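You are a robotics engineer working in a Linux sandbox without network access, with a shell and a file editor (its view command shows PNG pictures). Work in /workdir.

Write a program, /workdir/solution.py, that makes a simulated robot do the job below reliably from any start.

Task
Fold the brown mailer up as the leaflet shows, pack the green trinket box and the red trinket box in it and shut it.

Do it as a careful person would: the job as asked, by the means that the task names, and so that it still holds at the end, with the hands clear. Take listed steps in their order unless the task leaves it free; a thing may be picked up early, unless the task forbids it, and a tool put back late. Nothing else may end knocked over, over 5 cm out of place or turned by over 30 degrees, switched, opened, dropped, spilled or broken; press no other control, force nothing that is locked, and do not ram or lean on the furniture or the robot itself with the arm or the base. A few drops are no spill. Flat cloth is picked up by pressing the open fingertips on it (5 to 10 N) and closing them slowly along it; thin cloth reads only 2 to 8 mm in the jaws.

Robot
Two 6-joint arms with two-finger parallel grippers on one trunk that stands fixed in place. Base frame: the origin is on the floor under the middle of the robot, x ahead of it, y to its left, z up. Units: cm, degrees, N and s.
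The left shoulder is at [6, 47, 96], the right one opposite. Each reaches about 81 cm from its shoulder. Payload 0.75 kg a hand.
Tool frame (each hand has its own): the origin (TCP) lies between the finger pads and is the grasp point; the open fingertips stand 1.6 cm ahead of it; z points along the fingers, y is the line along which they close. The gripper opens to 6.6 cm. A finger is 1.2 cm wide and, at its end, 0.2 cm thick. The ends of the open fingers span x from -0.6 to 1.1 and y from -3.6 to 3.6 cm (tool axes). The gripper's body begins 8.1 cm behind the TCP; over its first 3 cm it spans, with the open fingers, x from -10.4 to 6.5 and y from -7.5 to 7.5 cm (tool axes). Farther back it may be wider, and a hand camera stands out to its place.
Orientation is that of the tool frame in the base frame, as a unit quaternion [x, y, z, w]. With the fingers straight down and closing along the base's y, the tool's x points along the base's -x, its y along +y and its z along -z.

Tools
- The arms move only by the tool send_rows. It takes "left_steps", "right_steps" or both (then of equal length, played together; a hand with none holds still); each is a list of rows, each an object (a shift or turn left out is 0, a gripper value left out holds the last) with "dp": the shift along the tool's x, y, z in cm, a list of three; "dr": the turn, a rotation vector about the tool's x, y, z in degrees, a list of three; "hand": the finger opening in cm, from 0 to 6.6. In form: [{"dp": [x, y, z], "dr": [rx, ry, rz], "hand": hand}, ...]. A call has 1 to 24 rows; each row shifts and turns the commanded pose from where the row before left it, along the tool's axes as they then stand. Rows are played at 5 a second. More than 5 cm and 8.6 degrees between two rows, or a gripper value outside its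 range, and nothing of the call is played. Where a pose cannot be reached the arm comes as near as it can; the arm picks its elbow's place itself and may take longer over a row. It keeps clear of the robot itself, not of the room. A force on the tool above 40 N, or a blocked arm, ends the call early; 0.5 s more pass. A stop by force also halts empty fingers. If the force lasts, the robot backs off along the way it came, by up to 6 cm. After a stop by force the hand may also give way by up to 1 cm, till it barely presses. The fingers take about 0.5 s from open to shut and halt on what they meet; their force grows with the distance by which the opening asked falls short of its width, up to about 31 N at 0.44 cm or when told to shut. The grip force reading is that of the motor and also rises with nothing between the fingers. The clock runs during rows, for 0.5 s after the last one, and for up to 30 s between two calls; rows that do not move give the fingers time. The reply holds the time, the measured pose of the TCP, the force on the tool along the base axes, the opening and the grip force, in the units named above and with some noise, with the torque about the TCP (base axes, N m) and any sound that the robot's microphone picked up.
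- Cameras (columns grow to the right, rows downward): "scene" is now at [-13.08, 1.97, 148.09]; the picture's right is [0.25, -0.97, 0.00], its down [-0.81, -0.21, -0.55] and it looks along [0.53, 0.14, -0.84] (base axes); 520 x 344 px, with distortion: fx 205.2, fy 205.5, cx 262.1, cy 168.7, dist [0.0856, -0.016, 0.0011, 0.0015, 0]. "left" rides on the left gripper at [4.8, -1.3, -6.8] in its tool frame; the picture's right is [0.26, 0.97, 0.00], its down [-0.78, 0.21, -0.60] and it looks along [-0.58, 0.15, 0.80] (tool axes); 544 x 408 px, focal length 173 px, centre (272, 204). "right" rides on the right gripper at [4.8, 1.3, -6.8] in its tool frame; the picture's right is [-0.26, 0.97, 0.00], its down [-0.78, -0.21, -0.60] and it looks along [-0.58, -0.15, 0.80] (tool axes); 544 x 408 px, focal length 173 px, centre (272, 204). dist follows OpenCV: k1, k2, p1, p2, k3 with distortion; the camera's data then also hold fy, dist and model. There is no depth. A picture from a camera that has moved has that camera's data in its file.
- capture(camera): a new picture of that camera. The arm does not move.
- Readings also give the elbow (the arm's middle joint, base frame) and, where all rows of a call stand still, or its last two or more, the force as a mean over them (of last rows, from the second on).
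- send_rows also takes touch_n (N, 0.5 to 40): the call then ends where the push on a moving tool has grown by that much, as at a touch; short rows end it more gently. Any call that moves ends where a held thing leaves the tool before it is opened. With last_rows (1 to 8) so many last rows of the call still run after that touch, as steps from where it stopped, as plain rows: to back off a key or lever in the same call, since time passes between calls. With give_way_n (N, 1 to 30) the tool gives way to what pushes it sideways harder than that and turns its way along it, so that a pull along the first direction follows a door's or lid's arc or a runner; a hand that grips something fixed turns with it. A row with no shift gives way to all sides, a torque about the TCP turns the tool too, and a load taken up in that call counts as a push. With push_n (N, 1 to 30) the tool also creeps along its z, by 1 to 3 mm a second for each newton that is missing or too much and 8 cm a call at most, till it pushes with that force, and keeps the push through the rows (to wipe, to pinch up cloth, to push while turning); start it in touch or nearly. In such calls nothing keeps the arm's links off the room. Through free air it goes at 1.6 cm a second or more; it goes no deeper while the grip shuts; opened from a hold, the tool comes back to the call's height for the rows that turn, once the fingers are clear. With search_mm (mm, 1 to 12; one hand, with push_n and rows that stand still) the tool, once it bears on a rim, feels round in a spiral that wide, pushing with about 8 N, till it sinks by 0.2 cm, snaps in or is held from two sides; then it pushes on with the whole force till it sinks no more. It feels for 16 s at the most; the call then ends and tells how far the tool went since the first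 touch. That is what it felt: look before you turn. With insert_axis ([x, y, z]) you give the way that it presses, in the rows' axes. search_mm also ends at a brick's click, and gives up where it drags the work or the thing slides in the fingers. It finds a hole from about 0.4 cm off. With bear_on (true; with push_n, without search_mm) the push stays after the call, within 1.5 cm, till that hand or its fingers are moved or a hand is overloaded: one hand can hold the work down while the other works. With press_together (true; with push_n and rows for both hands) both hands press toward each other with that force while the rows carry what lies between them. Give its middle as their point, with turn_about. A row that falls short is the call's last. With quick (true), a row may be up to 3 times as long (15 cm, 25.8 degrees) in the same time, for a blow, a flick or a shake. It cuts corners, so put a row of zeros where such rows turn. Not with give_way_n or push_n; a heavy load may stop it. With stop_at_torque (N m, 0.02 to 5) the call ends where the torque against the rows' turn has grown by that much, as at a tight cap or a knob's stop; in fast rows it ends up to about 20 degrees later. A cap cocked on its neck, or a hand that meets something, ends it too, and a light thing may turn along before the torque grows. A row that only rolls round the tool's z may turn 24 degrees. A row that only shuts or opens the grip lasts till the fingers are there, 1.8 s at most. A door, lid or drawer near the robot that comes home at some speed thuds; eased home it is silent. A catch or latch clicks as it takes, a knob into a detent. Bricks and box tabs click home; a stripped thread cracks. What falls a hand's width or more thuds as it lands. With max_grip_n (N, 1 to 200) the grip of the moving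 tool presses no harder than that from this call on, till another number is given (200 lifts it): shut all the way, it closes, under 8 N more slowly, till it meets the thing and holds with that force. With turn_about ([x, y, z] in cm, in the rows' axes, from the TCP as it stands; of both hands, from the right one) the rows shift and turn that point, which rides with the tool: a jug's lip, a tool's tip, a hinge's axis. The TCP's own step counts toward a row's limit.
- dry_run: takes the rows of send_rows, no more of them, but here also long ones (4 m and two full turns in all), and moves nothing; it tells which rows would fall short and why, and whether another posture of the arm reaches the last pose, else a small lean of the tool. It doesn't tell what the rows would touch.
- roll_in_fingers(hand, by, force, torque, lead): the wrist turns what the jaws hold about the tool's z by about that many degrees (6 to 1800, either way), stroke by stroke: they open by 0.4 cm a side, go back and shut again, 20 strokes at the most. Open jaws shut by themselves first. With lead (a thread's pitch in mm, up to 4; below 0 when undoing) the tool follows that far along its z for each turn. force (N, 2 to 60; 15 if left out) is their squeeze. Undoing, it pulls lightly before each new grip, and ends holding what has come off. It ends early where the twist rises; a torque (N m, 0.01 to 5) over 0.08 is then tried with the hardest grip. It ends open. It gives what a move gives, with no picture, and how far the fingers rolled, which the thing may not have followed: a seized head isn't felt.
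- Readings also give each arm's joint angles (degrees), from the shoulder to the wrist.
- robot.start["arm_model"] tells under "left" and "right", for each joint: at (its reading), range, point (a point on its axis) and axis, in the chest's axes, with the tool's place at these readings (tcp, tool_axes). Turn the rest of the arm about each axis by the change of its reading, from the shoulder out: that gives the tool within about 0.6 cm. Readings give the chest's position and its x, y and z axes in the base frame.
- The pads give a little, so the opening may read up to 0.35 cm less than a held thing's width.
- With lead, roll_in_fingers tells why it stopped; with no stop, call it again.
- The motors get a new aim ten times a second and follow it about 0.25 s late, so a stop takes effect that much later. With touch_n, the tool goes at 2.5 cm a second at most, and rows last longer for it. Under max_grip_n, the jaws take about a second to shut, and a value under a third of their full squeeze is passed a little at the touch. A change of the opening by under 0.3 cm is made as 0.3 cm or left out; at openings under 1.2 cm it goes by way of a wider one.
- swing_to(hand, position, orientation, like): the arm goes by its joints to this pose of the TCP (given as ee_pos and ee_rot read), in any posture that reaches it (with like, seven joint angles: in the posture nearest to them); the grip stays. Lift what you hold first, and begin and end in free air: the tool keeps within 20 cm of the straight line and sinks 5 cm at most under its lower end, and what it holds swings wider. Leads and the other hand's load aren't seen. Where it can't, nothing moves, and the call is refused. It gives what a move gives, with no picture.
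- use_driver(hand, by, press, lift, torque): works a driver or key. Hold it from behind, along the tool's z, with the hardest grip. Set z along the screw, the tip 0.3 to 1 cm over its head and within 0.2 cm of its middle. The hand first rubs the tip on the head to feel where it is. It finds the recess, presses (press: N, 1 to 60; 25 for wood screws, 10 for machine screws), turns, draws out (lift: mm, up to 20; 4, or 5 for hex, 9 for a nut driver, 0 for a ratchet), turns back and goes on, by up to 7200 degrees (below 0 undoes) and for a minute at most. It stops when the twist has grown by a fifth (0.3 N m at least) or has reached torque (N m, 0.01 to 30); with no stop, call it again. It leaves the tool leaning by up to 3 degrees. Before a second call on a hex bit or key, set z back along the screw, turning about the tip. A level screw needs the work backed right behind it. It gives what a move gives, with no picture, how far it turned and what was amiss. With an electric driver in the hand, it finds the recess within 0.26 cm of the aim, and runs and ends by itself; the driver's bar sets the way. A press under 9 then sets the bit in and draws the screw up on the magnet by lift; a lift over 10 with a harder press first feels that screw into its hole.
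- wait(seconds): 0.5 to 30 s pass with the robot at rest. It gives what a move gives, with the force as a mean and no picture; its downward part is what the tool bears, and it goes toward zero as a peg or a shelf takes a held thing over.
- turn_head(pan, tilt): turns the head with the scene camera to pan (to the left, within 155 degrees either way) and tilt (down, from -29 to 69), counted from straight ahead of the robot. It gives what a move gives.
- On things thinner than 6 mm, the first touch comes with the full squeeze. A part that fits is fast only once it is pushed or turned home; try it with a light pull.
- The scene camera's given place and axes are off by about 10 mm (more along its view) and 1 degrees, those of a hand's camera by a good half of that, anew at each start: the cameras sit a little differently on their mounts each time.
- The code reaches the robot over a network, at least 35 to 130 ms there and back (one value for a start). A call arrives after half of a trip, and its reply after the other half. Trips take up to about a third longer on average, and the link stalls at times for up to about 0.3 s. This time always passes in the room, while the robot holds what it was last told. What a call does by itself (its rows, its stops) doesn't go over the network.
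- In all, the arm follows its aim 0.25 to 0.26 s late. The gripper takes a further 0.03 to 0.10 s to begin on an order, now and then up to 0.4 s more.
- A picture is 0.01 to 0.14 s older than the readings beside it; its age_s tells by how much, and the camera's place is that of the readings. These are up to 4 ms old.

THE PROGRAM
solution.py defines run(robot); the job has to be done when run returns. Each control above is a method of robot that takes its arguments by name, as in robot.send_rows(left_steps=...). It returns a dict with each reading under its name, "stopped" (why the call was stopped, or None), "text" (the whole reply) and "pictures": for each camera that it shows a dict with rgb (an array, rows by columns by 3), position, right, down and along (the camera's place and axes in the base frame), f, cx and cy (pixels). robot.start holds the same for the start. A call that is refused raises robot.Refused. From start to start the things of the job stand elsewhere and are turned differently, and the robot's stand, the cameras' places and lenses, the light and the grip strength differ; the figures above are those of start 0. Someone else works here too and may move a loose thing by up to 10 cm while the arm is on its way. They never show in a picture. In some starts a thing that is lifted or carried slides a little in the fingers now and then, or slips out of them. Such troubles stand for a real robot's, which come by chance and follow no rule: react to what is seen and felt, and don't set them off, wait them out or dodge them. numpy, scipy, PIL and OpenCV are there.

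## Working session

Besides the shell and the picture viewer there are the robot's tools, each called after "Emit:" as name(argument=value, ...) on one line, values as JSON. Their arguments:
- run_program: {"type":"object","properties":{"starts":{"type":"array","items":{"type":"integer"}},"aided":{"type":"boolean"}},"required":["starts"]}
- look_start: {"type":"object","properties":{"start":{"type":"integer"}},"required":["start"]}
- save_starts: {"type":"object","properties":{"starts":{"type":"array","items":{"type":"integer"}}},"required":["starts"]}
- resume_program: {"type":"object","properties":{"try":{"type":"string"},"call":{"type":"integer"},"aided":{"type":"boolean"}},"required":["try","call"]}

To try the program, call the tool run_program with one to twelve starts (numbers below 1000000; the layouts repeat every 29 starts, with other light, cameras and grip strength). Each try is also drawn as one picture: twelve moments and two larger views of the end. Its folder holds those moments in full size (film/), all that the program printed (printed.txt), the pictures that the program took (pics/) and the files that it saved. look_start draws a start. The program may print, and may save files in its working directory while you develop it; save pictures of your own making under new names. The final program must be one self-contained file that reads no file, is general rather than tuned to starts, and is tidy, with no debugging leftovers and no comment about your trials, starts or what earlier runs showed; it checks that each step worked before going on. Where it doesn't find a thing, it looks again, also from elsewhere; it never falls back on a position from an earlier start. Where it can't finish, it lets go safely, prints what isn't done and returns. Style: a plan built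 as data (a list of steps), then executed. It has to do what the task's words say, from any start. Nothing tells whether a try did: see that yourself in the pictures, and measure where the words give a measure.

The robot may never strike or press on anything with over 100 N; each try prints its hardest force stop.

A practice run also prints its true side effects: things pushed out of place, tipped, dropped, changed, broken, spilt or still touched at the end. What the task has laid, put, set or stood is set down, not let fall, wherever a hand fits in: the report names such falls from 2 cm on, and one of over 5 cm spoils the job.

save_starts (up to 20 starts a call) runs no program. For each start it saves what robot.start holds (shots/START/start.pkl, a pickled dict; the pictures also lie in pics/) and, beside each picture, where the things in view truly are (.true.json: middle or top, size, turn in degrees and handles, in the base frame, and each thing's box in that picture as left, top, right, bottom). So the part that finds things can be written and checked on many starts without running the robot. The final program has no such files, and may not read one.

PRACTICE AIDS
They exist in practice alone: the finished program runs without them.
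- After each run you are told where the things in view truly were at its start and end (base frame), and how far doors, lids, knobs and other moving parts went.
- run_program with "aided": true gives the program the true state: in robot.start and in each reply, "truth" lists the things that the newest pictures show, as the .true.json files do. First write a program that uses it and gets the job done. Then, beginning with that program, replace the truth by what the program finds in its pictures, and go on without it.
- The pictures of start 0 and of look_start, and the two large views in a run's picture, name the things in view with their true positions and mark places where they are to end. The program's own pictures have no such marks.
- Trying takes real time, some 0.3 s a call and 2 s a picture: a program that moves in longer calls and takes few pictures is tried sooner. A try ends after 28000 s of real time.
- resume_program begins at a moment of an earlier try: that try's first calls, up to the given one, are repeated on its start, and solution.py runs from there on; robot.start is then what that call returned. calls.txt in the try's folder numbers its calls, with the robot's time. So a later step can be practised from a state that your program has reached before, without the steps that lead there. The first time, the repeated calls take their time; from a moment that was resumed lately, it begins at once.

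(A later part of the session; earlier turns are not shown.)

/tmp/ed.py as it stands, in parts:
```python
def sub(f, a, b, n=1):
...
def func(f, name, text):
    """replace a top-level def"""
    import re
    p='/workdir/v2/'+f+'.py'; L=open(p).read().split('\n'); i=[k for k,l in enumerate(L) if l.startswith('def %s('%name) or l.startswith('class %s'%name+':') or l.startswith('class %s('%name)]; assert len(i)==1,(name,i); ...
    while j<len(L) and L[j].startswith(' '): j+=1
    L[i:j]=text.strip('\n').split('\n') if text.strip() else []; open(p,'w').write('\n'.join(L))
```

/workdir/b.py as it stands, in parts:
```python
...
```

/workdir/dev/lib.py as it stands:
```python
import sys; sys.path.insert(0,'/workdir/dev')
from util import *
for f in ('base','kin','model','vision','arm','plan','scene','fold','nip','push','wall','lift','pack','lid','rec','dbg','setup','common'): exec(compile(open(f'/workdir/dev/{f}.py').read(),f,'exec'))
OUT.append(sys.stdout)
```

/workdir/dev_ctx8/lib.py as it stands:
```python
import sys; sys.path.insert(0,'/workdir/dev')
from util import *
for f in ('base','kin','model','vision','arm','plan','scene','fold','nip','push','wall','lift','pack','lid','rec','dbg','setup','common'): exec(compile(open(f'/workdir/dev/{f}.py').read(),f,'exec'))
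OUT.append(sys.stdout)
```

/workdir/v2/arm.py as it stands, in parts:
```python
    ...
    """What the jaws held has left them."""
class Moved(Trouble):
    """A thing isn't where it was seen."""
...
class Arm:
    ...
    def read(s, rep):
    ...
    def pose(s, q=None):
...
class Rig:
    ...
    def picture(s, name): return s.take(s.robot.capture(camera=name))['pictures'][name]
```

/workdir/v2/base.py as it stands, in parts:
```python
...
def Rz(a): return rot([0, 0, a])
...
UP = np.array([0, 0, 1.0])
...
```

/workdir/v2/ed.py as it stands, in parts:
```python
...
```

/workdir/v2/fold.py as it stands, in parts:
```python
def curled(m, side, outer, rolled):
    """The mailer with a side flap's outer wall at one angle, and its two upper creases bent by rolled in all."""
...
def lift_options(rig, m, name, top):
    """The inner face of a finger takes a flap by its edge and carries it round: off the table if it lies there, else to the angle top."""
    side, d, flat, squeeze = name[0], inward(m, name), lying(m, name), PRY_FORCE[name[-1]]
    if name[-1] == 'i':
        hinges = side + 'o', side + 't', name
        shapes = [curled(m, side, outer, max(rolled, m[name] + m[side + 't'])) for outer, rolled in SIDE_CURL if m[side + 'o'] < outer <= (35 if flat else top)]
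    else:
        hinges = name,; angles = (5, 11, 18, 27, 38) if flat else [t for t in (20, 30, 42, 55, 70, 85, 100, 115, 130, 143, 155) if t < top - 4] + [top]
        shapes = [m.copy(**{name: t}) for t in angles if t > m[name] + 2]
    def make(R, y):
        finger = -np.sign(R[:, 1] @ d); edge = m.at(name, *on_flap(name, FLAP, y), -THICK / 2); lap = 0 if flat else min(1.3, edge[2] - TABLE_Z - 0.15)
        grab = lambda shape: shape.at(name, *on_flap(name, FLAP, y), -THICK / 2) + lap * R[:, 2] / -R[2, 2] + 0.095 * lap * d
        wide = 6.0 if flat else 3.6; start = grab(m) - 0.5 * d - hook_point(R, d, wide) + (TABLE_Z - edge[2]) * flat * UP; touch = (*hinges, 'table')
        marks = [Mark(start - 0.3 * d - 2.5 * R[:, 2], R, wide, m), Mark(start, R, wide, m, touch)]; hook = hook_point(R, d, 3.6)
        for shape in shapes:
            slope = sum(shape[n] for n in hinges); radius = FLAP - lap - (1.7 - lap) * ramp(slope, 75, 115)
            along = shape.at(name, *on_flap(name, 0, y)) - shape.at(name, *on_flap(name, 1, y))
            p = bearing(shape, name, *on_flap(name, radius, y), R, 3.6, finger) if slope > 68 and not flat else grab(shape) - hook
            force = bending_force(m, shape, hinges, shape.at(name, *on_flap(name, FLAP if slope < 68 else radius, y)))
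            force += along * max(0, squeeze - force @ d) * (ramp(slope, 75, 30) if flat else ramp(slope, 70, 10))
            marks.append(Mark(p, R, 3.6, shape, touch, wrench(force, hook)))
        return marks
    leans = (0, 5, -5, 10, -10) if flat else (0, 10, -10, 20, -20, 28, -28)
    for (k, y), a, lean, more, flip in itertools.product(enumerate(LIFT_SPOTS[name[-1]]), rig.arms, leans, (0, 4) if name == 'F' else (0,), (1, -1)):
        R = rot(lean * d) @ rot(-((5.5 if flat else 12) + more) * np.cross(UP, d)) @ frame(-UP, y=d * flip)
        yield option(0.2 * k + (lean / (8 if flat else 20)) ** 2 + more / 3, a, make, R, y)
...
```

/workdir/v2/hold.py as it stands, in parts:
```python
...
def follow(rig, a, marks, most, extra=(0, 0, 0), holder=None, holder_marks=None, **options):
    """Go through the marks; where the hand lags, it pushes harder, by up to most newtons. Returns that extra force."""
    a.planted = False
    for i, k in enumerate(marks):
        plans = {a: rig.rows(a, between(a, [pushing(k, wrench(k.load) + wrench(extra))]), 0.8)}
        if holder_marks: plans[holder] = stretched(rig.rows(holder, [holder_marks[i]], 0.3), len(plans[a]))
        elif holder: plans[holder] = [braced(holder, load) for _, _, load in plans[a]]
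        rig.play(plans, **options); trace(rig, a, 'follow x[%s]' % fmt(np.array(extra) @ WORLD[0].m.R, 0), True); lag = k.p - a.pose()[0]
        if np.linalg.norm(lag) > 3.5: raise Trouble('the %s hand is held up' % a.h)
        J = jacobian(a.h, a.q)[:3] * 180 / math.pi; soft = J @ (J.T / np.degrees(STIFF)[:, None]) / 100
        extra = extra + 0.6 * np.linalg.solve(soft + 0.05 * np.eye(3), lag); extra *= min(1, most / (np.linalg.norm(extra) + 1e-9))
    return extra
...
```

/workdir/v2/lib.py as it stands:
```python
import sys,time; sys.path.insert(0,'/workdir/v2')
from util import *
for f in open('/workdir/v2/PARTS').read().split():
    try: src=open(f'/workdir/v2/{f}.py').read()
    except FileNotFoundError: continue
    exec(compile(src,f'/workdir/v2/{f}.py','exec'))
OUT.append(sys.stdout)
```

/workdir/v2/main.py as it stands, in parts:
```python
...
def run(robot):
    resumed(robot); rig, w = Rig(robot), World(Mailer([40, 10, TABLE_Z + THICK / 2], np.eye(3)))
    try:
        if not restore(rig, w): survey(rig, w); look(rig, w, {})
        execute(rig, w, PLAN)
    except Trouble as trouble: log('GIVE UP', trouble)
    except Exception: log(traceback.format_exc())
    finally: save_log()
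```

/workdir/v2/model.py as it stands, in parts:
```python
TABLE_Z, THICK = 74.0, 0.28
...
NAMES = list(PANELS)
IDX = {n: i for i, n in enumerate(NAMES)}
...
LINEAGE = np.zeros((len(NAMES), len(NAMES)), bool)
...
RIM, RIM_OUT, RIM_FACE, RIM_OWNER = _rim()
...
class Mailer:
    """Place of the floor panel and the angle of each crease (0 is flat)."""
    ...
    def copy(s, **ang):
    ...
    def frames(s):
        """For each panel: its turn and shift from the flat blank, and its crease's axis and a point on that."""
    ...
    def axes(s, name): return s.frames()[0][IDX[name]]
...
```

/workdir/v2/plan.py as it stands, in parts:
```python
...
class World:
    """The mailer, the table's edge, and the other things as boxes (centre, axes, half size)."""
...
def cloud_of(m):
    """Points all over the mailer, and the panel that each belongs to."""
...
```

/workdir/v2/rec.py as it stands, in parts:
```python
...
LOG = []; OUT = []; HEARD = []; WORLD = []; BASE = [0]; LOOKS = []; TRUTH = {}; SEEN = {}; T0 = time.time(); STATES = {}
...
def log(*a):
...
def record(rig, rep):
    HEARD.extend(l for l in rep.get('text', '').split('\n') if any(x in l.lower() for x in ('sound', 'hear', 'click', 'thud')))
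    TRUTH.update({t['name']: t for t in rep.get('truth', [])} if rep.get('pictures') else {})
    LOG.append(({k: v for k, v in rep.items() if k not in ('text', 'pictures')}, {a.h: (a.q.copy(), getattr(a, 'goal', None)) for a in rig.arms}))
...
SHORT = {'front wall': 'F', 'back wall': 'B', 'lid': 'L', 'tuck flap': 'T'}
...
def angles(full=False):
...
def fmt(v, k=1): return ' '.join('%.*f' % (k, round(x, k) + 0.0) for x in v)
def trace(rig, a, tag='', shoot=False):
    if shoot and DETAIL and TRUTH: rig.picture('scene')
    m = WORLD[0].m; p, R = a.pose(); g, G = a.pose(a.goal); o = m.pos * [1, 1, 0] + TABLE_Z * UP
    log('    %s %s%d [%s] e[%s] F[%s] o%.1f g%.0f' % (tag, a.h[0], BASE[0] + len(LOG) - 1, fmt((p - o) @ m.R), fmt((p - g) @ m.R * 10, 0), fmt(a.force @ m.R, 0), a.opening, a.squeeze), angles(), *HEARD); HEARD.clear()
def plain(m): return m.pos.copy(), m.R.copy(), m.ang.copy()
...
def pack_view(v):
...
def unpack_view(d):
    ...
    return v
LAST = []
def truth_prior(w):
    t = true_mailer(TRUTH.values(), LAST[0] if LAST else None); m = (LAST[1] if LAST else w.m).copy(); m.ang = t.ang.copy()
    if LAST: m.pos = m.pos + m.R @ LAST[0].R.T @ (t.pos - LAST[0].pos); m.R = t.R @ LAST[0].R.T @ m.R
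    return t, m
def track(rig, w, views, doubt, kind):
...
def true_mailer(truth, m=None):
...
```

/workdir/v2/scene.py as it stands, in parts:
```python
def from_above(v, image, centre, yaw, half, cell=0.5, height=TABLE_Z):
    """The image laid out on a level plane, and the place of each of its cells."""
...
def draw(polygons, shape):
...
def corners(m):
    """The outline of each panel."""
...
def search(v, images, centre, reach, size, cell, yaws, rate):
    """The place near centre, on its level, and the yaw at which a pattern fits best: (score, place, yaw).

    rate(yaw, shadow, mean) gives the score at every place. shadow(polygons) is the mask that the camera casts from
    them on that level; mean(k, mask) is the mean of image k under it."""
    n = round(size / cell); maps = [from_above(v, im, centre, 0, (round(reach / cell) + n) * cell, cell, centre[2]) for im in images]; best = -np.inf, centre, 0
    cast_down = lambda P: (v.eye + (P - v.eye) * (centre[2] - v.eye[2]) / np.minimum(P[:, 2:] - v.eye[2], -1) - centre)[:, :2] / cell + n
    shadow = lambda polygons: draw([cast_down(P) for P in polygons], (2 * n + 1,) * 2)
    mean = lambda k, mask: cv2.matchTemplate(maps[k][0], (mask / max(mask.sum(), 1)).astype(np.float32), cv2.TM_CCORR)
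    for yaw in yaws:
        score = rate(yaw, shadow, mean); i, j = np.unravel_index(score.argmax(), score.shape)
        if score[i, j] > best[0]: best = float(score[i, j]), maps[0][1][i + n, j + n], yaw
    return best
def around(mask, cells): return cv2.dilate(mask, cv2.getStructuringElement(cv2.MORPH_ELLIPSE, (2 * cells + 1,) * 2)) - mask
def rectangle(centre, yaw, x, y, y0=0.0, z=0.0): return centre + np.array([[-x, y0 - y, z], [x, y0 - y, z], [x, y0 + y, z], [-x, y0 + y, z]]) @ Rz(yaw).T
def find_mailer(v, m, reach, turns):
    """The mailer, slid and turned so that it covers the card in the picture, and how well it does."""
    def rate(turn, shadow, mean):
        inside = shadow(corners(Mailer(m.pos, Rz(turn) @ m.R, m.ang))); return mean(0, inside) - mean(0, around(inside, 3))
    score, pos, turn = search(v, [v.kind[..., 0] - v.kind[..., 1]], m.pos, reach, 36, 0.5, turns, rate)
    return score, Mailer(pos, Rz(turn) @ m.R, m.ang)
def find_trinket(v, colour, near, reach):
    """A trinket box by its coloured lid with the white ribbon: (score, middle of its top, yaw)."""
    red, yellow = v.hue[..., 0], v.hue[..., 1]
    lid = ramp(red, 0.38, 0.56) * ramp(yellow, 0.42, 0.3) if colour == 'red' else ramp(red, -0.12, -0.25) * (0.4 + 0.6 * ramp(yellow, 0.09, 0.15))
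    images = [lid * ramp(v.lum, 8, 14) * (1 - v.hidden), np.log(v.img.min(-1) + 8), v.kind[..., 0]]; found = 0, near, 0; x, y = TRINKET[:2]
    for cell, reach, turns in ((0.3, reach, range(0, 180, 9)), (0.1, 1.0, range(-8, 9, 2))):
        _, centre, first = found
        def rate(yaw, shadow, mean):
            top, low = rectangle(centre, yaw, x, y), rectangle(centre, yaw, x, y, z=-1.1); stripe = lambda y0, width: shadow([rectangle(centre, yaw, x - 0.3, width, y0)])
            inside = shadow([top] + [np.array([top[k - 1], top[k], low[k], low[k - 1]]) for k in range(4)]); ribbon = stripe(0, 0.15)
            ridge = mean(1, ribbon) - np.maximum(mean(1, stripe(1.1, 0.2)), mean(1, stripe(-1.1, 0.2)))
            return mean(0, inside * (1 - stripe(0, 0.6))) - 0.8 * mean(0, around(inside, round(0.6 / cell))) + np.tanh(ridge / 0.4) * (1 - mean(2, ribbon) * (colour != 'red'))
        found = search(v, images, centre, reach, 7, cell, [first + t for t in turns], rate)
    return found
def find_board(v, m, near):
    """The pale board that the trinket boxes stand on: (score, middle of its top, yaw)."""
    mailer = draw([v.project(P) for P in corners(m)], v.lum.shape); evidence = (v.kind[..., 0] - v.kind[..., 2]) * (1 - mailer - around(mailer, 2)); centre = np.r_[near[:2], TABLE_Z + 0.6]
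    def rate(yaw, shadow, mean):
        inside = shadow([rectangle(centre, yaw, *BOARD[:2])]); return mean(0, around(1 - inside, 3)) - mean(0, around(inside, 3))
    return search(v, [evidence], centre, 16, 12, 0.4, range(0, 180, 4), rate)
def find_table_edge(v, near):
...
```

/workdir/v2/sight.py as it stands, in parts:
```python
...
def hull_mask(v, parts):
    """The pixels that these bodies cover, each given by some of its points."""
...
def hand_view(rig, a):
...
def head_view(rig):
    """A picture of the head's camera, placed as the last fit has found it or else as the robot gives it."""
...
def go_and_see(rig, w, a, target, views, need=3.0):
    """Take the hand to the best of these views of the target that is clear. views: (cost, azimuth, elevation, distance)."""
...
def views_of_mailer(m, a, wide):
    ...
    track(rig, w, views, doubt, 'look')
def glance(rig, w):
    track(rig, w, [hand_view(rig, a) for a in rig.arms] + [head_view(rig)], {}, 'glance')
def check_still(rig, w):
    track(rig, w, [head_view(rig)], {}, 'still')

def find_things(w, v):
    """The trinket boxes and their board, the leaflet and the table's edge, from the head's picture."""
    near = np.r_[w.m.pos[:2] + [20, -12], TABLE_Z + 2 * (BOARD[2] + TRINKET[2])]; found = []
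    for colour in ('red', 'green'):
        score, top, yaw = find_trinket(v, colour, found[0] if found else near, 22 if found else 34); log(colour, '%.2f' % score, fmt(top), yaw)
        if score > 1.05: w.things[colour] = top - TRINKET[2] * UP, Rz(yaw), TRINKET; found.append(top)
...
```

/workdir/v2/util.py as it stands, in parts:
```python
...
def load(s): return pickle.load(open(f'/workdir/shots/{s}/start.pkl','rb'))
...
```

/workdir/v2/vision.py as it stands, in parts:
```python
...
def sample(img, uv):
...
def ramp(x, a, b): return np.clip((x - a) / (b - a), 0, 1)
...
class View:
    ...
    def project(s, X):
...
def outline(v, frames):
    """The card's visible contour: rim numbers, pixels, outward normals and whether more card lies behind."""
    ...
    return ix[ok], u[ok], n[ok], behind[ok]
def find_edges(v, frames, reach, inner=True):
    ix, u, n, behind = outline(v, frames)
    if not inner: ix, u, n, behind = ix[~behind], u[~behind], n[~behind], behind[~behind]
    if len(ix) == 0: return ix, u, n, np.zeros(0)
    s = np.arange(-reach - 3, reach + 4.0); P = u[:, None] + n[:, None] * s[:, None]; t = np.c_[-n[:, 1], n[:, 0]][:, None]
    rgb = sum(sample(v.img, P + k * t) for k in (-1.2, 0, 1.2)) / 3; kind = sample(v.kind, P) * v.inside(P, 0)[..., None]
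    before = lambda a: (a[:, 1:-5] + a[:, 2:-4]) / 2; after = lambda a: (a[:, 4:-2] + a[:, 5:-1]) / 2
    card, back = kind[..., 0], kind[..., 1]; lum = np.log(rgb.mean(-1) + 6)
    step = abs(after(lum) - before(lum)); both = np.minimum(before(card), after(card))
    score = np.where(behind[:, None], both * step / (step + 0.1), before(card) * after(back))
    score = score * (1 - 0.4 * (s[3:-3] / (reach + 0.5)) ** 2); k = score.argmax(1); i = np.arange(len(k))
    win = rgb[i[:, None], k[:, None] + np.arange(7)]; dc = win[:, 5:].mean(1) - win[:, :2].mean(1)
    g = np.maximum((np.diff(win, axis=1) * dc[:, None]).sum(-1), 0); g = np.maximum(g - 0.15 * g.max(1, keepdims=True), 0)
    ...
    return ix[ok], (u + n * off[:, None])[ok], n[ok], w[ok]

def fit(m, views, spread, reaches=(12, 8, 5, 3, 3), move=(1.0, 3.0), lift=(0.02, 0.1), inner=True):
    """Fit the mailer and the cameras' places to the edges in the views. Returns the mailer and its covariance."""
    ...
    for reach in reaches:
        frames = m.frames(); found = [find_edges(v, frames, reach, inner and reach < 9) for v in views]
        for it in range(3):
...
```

```bash
cd /workdir && cat > /tmp/e.py <<'E'
exec(open('/workdir/v2/ed.py').read())
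func('vision','find_edges','''
def edge_scores(v, u, n, behind, reach):
    """How much each place along the normals n through the pixels u looks like an edge of the card, and the colours there."""
    s = np.arange(-reach - 3, reach + 4.0); P = u[:, None] + n[:, None] * s[:, None]; t = np.c_[-n[:, 1], n[:, 0]][:, None]
    rgb = sum(sample(v.img, P + k * t) for k in (-1.2, 0, 1.2)) / 3; kind = sample(v.kind, P) * v.inside(P, 0)[..., None]
    before = lambda a: (a[:, 1:-5] + a[:, 2:-4]) / 2; after = lambda a: (a[:, 4:-2] + a[:, 5:-1]) / 2
    card, back = kind[..., 0], kind[..., 1]; lum = np.log(rgb.mean(-1) + 6)
    step = abs(after(lum) - before(lum)); both = np.minimum(before(card), after(card))
    score = np.where(behind[:, None], both * step / (step + 0.1), before(card) * after(back))
    return score * (1 - 0.4 * (s[3:-3] / (reach + 0.5)) ** 2), rgb
def find_edges(v, frames, reach, inner=True, skip=None):
    """The card's edges near the model's contour: rim numbers, pixels, normals and weights."""
    ix, u, n, behind = outline(v, frames); keep = (inner | ~behind) & (True if skip is None else ~skip[RIM_OWNER[ix]])
    ix, u, n, behind = ix[keep], u[keep], n[keep], behind[keep]
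    if len(ix) == 0: return ix, u, n, np.zeros(0)
    score, rgb = edge_scores(v, u, n, behind, reach); k = score.argmax(1); i = np.arange(len(k))
    win = rgb[i[:, None], k[:, None] + np.arange(7)]; dc = win[:, 5:].mean(1) - win[:, :2].mean(1)
    g = np.maximum((np.diff(win, axis=1) * dc[:, None]).sum(-1), 0); g = np.maximum(g - 0.15 * g.max(1, keepdims=True), 0)
    off = k - reach + (g * (np.arange(6) - 2.5)).sum(1) / (g.sum(1) + 1e-6)
    w = np.where(behind, 0.3, 1) * ramp(score[i, k], 0.25, 0.6); ok = w > 0
    return ix[ok], (u + n * off[:, None])[ok], n[ok], w[ok]
''')
sub('vision',"lift=(0.02, 0.1), inner=True):","lift=(0.02, 0.1), inner=True, skip=None):")
sub('vision',"find_edges(v, frames, reach, inner and reach < 9)","find_edges(v, frames, reach, inner and reach < 9, skip)")
func('scene','search','''
def search(views, centre, reach, size, cell, yaws, rate):
    """The place near centre, on its level, and the yaw at which a pattern fits best: (score, place, yaw). views: [(view, images)].

    rate(yaw, shadow, mean) gives a view's score at every place. shadow(polygons) is the mask that its camera casts from
    them on that level; mean(k, mask) is the mean of its image k under that."""
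    n = round(size / cell); best = -np.inf, centre, 0
    maps = [[from_above(v, im, centre, 0, (round(reach / cell) + n) * cell, cell, centre[2]) for im in images] for v, images in views]
    def shadow(eye, polygons):
        return draw([(eye + (P - eye) * (centre[2] - eye[2]) / np.minimum(P[:, 2:] - eye[2], -1) - centre)[:, :2] / cell + n for P in polygons], (2 * n + 1,) * 2)
    def mean(own, k, mask): return cv2.matchTemplate(own[k][0], (mask / max(mask.sum(), 1)).astype(np.float32), cv2.TM_CCORR)
    for yaw in yaws:
        score = sum(rate(yaw, functools.partial(shadow, v.eye), functools.partial(mean, own)) for (v, _), own in zip(views, maps)) / len(views)
        i, j = np.unravel_index(score.argmax(), score.shape)
        if score[i, j] > best[0]: best = float(score[i, j]), maps[0][0][1][i + n, j + n], yaw
    return best
''')
func('scene','find_mailer','''
def find_mailer(views, m, reach, turns):
    """The mailer, slid and turned so that it covers the card in the pictures, and how well it does."""
    def rate(turn, shadow, mean):
        inside = shadow(corners(Mailer(m.pos, Rz(turn) @ m.R, m.ang))); return mean(0, inside) - mean(0, around(inside, 3))
    score, pos, turn = search([(v, [v.kind[..., 0] - v.kind[..., 1]]) for v in views], m.pos, reach, 36, 0.5, turns, rate)
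    return score, Mailer(pos, Rz(turn) @ m.R, m.ang)
''')
sub('scene',"found = search(v, images, centre, reach, 7,","found = search([(v, images)], centre, reach, 7,")
sub('scene',"return search(v, [evidence], centre,","return search([(v, [evidence])], centre,")
sub('sight',"find_mailer(v, ","find_mailer([v], ",2)
open('/workdir/v2/track.py','w').write('''
def box_corners(centre, axes, half): return centre + (half * np.array(list(itertools.product((-1, 1), repeat=3)))) @ axes.T
def weigh_pixels(w, v):
    """What each pixel adds (in square cm) where the model covers it: less if it shows no card, more if it does and the table should lie behind."""
    point, normal = w.edge; angles = np.radians(np.arange(0, 360, 6)); ring = w.m.pos + 34 * np.c_[np.cos(angles), np.sin(angles), 0 * angles]
    ring -= np.minimum((ring - point) @ normal - 1, 0)[:, None] * normal; ahead = v.axes[:, 2]; level = ahead * [1, 1, 0]
    ring -= np.minimum((ring - v.eye) @ ahead - 4, 0)[:, None] * level / max(level @ level, 0.05)
    table = hull_mask(v, [ring]) & ~hull_mask(v, [box_corners(centre, axes, half + 0.8) for name, (centre, axes, half) in w.things.items() if name != 'platform' and name not in w.packed])
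    v.worth = (v.kind[..., 0] * table - v.kind[..., 1]) * np.float32((w.m.pos - v.eye) @ ahead / v.f[0]) ** 2
def agreement(m, views):
    """How well the mailer's area and contour match the views."""
    total, polygons = 0.0, corners(m)
    for v in views:
        _, u, n, behind = outline(v, m.frames()); trust = 1.0 if v.arm else 0.4
        total += trust * 0.7 * cv2.sumElems(v.worth * draw([v.project(P) for P in polygons], v.worth.shape))[0]
        if len(u):
            known = sample(v.kind, u + 2.5 * n)[:, :2].sum(1); known = np.where(behind, known, sample(v.kind, u - 2.5 * n)[:, :2].sum(1) * sample(v.kind, u + 2.5 * n)[:, 1] + sample(v.kind, u + 2.5 * n)[:, 0] * 0.5)
            total += trust * (edge_scores(v, u, n, behind, 2)[0].max(1) - 0.35 * np.minimum(known, 1)).sum()
    return total
RANGES = {'F': (0, 110, 5), 'B': (0, 94, 2), 'L': (0, 98, 2.5), 'T': (0, 115, 6), 'e': (-42, 115, 6), 'w': (-6, 115, 6), 'o': (0, 92, 4), 't': (0, 100, 6), 'i': (0, 110, 6)}
def scan(m, name, views, likely):
    """The mailer with the angle of one crease, or the curl of a side flap, that matches the views best."""
    if name[-1] == 'o' and len(likely) > 1:
        shapes = [curled(m.copy(**{name[0] + 't': 0}), name[0], outer, rolled) for outer in range(0, 91, 9) for rolled in range(0, 181, 15) if rolled < 110 or outer > 60]
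    else: shapes = [m.copy(**{name: angle}) for angle in np.arange(*RANGES[name[-1]]) if len(likely) > 1 or abs(angle - m[name]) < 30]
    above = lambda shape: min(P[:, 2].min() for P in corners(shape)) > TABLE_Z - 0.4
    return max([m, *filter(above, shapes)], key=lambda shape: agreement(shape, views) - min(abs(shape[name] - angle) + 8 * i for i, angle in enumerate(likely)) / 6)
def refit(m, views, doubt):
    """The mailer's place by the panels that have stayed as they were, then the angles of the others, then all together."""
    loose = LINEAGE[:, [IDX[name] for name in doubt]].any(1)
    m = fit(m, views, {'*': 2.5}, (14, 9, 6, 4), (1.5, 5.0), skip=loose)[0]
    for name in sorted(doubt, key=IDX.get): m = scan(m, name, views, doubt[name][::-1] if name[-1] not in 'ti' else (m[name],))
    m = fit(m, views, {'*': 3.0, **dict.fromkeys(doubt, 6.0)}, (5, 3, 3))[0]
    return Mailer(m.pos, Rz(m.yaw), m.ang)
def mismatch(m, views):
    """The area (square cm) at which the mailer and the hands' views disagree."""
    wrong = 0.0
    for v in views:
        inside = draw([v.project(P) for P in corners(m)], v.worth.shape); rim = around(inside, 2) | around(1 - inside, 2)
        wrong += float((np.maximum(v.worth * (1 - 2.0 * inside), 0) * (1 - rim)).sum())
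    return wrong
''')
open('/workdir/v2/PARTS','w').write('base kin model vision arm calib plan scene hold fold lid shift pack sight track steps main rec\n')
E
python3 /tmp/e.py && cat > /tmp/t.py <<'E'
exec(open('/workdir/v2/lib.py').read())
def entry(run,k):
    S=pickle.load(open(f'/workdir/runs/{run}/states.pkl','rb')); d=pickle.loads(S[min(S)])[2]
    w=World(Mailer(*k['m'])); w.edge=d['edge']; w.things=k['things']; V=[unpack_view(x) for x in k['views']]
    for v in V: weigh_pixels(w,v)
    return w,V
if __name__=='__main__':
  for run in sys.argv[1:]:
    for i,k in enumerate(pickle.load(open(f'/workdir/runs/{run}/looks.pkl','rb'))):
        if k['kind']!='look': continue
        w,V=entry(run,k); t0=time.time(); m=refit(w.m,V,k['doubt']); b=Mailer(*k['best'])
        print(i,k['call'],'%.1fs'%(time.time()-t0),fmt(np.r_[(m.pos-b.pos)[:2],m.yaw-b.yaw]),[int(v.support) for v in V],'mis',[int(mismatch(m,[v])) for v in V],*['%s %.0f/%.0f'%(n,m[n],b[n]) for n in NAMES if abs(m[n]-b[n])>3 or n in k['doubt']])
E
cp /tmp/t.py v2/t_track.py; python3 /tmp/t.py 049_start9 051_start4
```

```text
Traceback (most recent call last):
  File "/tmp/t.py", line 1, in <module>
    exec(open('/workdir/v2/lib.py').read())
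    ~~~~^^^^^^^^^^^^^^^^^^^^^^^^^^^^^^^^^^^
  File "<string>", line 6, in <module>
  File "/workdir/v2/scene.py", line 76
    """The leaflet's slanting board as a box, from where its white foot meets the green table."""
                  ^
SyntaxError: unterminated string literal (detected at line 76)
```

```bash
cd /workdir && python3 - <<'E'
p='v2/scene.py'; s=open(p).read(); i=s.index("\n\n    rate(yaw, shadow, mean) gives the score at every place."); j=s.index("def around(")
open(p,'w').write(s[:i]+'\n'+s[j:])
p='v2/ed.py'; s=open(p).read(); open(p,'w').write(s.replace("while j<len(L) and L[j].startswith(' '): j+=1","while j<len(L) and (L[j].startswith(' ') or L[j]=='' and j+1<len(L) and L[j+1].startswith(' ')): j+=1"))
E
python3 /tmp/t.py 049_start9 051_start4
```

```text
0 48 0.3s 0.0 0.0 0.0 [211, 196, 117] mis [1, 4, 4]
3 79 0.7s 0.0 0.0 0.0 [210, 226, 216] mis [2, 3, 0] F 0/0
6 118 0.9s 0.0 0.0 0.0 [221, 237, 217] mis [2, 3, 0] F 2/1
9 161 0.8s 0.0 0.0 0.0 [232, 238, 206] mis [2, 3, 0] F 5/5
12 202 0.5s 0.0 0.0 0.0 [221, 237, 228] mis [2, 3, 0] F 15/16
15 259 1.9s 0.0 0.0 0.0 [214, 233, 206] mis [1, 3, 0] F 80/80 lfe -11/-11 rfe -12/-11
18 294 0.5s 0.0 0.0 0.0 [215, 237, 192] mis [0, 3, 0] lbe 32/31
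21 335 0.5s 0.0 0.0 0.0 [240, 237, 210] mis [0, 3, 0] lbe 88/90
23 369 0.9s -1.1 3.3 2.0 [13, 18, 17] mis [328, 394, 329] B -1/22 lfe -11/-7 lbe 90/70
25 390 0.9s 0.6 -4.4 -17.4 [17, 20, 22] mis [566, 404, 402] B 2/22 ro 4/0
27 427 1.0s 0.1 0.0 0.1 [200, 157, 188] mis [9, 6, 20] B 47/45 lbe 73/90
2 122 0.8s -0.1 0.0 0.0 [236, 230, 80] mis [7, 4, 2] F 8/29
5 159 1.4s 0.0 0.0 0.0 [211, 212, 31] mis [31, 48, 40] F 70/18 lfe -24/-0 rfe -24/-0
```

```bash
cd /workdir && cat > /tmp/e.py <<'E'
exec(open('/workdir/v2/ed.py').read())
func('track','scan','''
def scan(m, name, views, likely):
    """The mailer with the angle of one crease, or the curl of a side flap, that matches the views best. likely: the angles expected, the likeliest first."""
    if name[-1] == 'o' and len(likely) > 1:
        shapes = [curled(m.copy(**{name[0] + 't': 0}), name[0], outer, rolled) for outer in range(0, 91, 9) for rolled in range(0, 181, 15) if rolled < 110 or outer > 60]
    else: shapes = [m.copy(**{name: angle}) for angle in np.arange(*RANGES[name[-1]]) if len(likely) > 1 or abs(angle - m[name]) < 30]
    shapes = [m] + [shape for shape in shapes if corners(shape)[IDX[name]][:, 2].min() > TABLE_Z - 0.3]
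    return max(shapes, key=lambda shape: agreement(shape, views) - min(abs(shape[name] - angle) + 8 * i for i, angle in enumerate(likely)) / 6)
''')
s=open('/workdir/v2/track.py').read()+'''def track(w, views, doubt):
    """Fit the mailer to the views; if it doesn't match, search farther and doubt more. Returns whether it matches. doubt: {crease: (angle before, angle expected)}."""
    for v in views: weigh_pixels(w, v)
    found = [refit(w.m, views, doubt)]
    for start in (w.m, w.m.copy(**{name: angles[0] for name, angles in doubt.items()})):
        if mismatch(found[-1], views) < 45: break
        m = find_mailer(views, find_mailer(views, start, 14, range(-60, 61, 6))[1], 3, range(-6, 7, 2))[1]
        found.append(refit(m, views, {**{name: (m[name],) for name in NAMES[1:]}, **doubt}))
    w.m = max(found, key=lambda m: agreement(m, views)); log('    mis', [int(mismatch(w.m, [v])) for v in views], len(found)) if mismatch(w.m, views) > 25 or len(found) > 1 else None
    return mismatch(w.m, views) < 110
'''
open('/workdir/v2/track.py','w').write(s)
sub('track',"    loose = LINEAGE[:, [IDX[name] for name in doubt]].any(1)\n","    loose = LINEAGE[:, [IDX[name] for name in doubt if len(doubt[name]) > 1]].any(1)\n")
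func('sight','look','''
def look(rig, w, doubt):
    """Look at the mailer from both sides and from the head, and fit it. doubt: {crease: (angle before, angle expected)}."""
    X, owner = cloud_of(w.m); loose = LINEAGE[:, [IDX[name] for name in doubt]].any(1)[owner]; target = (X[loose if loose.any() else slice(None)].mean(0) + w.m.pos) / 2
    for wide in (65, 35, 90):
        for a in sorted(rig.arms, key=lambda a: np.linalg.norm(a.pose()[0] - target)): go_and_see(rig, w, a, target, views_of_mailer(w.m, a, wide))
        views = [hand_view(rig, a) for a in rig.arms] + [head_view(rig)]
        if watched(rig, w, views, doubt, 'look', lambda: track(w, views, doubt)):
            rig.head = views[-1].eye, views[-1].axes; return
        target = w.m.pos
    raise Lost('the mailer does not look as it should')
''')
func('sight','glance','''
def glance(rig, w):
    """Fit the mailer to what the cameras see from where they are."""
    views = [hand_view(rig, a) for a in rig.arms] + [head_view(rig)]
    def work():
        m = fit(w.m, views, {'*': 2.5}, (10, 7, 5, 3, 3))[0]; w.m = Mailer(m.pos, Rz(m.yaw), m.ang)
    watched(rig, w, views, {}, 'glance', work)
''')
func('sight','check_still','''
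def check_still(rig, w):
    """See with the head's camera that the mailer lies where it was last seen."""
    views = [head_view(rig)]; here = find_mailer(views, w.m, 1, (-2, 0, 2))[0]; score, m = find_mailer(views, w.m, 12, range(-32, 33, 8))
    watched(rig, w, views, {}, 'still', lambda: None)
    if score > here + 0.1:
        log('  MOVED %.2f %.2f' % (here, score), fmt(m.pos - w.m.pos)); w.m = m; raise Moved('the mailer has moved')
''')
sub('arm','class Moved(Trouble):','class Lost(Exception):\n    """The mailer can\'t be made out in the pictures."""\nclass Moved(Trouble):')
sub('main',"except Trouble as trouble: log('GIVE UP', trouble)","except (Trouble, Lost) as trouble: log('GIVE UP', trouble)")
sub('rec',"    TRUTH.update({t['name']: t for t in rep.get('truth', [])} if rep.get('pictures') else {})","    TRUTH.update({t['name']: dict(t, stamp=len(LOG)) for t in rep.get('truth', [])})")
sub('rec',"    if shoot and DETAIL and TRUTH: rig.picture('scene')\n","    if not DETAIL and not shoot: return\n    ACTED[0] = len(LOG)\n")
sub('rec',"LAST = []\n","LAST = []; ACTED = [0]\n")
func('rec','truth_prior','''
def truth_prior(w, since):
    fresh = [t for t in TRUTH.values() if t['stamp'] >= since]; base = LAST[0].copy() if LAST else w.m.copy(); base.ang = w.m.ang.copy()
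    t = true_mailer(fresh, base); m = (LAST[1] if LAST else w.m).copy(); m.ang = t.ang.copy()
    if LAST: m.pos = m.pos + m.R @ LAST[0].R.T @ (t.pos - LAST[0].pos); m.R = t.R @ LAST[0].R.T @ m.R
    return t, m, [SHORT[n] for n in (x['name'].replace('brown mailer', '').strip() for x in fresh) if n in SHORT]
''')
func('rec','track','''
def watched(rig, w, views, doubt, kind, work):
    entry = dict(kind=kind, call=BASE[0] + len(LOG) - 1, views=[pack_view(v) for v in views], m=plain(w.m), doubt=doubt, truth=dict(TRUTH), things=dict(w.things), packed=set(w.packed), edge=w.edge); LOOKS.append(entry)
    before = w.m; ok = work(); entry['got'] = entry['best'] = plain(w.m)
    if kind == 'still': return ok
    if not TRUTH:
        log('  =>' if kind == 'look' else '    glance', *['%s=%.0f' % (n, w.m[n]) for n in NAMES[1:] if (abs(w.m[n]) > 3 if kind == 'look' else abs(w.m[n] - before[n]) > 3)], '|%s %.0f' % (fmt(w.m.pos[:2]), w.m.yaw), [int(v.support) for v in views]); return ok
    t, prior, fresh = truth_prior(w, ACTED[0] + 2 if kind == 'look' else len(LOG) - 5); d = w.m.ang - prior.ang; off = np.r_[(w.m.pos - prior.pos)[:2], w.m.yaw - prior.yaw]; entry['fresh'] = fresh
    wrong = abs(d).max() > 12 or abs(off * [1, 1, 0.25]).max() > 0.8; support = [int(v.support) for v in views]
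    if wrong:
        m = fit(prior, views, {'*': 1.5})[0]; m.ang = (m.ang + prior.ang) / 2; w.m = Mailer(m.pos, Rz(m.yaw), m.ang); ok = True
    entry['best'] = w.m.pos.copy(), w.m.R.copy(), prior.ang
    if kind == 'look': LAST[:] = t, w.m.copy()
    log('  =>' if kind == 'look' else '    glance', angles(kind == 'look'), '| fit', fmt(off), support, *['%s%+.0f' % (n, x) for n, x in zip(NAMES, d) if abs(x) > 3], 'OVERRIDE' * int(wrong))
    return ok
''')
sub('fold',"angles = (5, 11, 18, 27, 38) if flat","angles = (5, 11, 18, 27, 36, 44) if flat")
sub('hold',"""trace(rig, a, 'follow x[%s]' % fmt(np.array(extra) @ WORLD[0].m.R, 0), True)""","""trace(rig, a, 'f x[%s]' % fmt(np.array(extra) @ WORLD[0].m.R, 0), k is marks[-1])""")
E
python3 /tmp/e.py && cat > v2/t_track.py <<'E'
exec(open('/workdir/v2/lib.py').read())
def entry(run,k):
    S=pickle.load(open(f'/workdir/runs/{run}/states.pkl','rb')); d=pickle.loads(S[min(S)])[2]
    w=World(Mailer(*k['m'])); w.edge=d['edge']; w.things=k['things']; w.packed=k.get('packed',set()); V=[unpack_view(x) for x in k['views']]
    for v in V: weigh_pixels(w,v)
    return w,V
def looks(run): return pickle.load(open(f'/workdir/runs/{run}/looks.pkl','rb'))
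if len(sys.argv)>1:
  for run in sys.argv[1:]:
    for i,k in enumerate(looks(run)):
        if k['kind']!='look': continue
        w,V=entry(run,k); t0=time.time(); ok=track(w,V,k['doubt']); m=w.m; b=Mailer(*k['best'])
        print(i,k['call'],'%.1fs'%(time.time()-t0),ok,fmt(np.r_[(m.pos-b.pos)[:2],m.yaw-b.yaw]),[int(v.support) for v in V],'mis',[int(mismatch(m,[v])) for v in V],*['%s %.0f/%.0f'%(n,m[n],b[n]) for n in NAMES if abs(m[n]-b[n])>3 or n in k['doubt']])
E
python3 v2/t_track.py 049_start9 051_start4 | tail -9; python3 b.py stop="press the right wall home"
```

```text
21 335 0.6s True 0.0 0.0 0.0 [240, 237, 210] mis [0, 3, 0] lbe 88/90
    mis [1, 1, 0] 2
23 369 5.3s True 6.6 8.7 61.0 [202, 204, 193] mis [1, 1, 0] B 23/22 ri -3/-0
    mis [1, 14, 6] 2
25 390 4.4s True 4.7 6.4 42.6 [205, 210, 144] mis [1, 14, 6] B 22/22
    mis [9, 6, 20] 1
27 427 1.0s True 0.1 0.0 0.1 [200, 157, 188] mis [9, 6, 20] B 47/45 lbe 73/90
2 122 0.5s True -0.1 0.0 0.0 [236, 230, 80] mis [7, 4, 2] F 8/29
5 159 1.3s True 0.0 0.0 0.0 [238, 239, 79] mis [7, 4, 1] F 18/18 lfe -1/-0 rfe -1/-0
```

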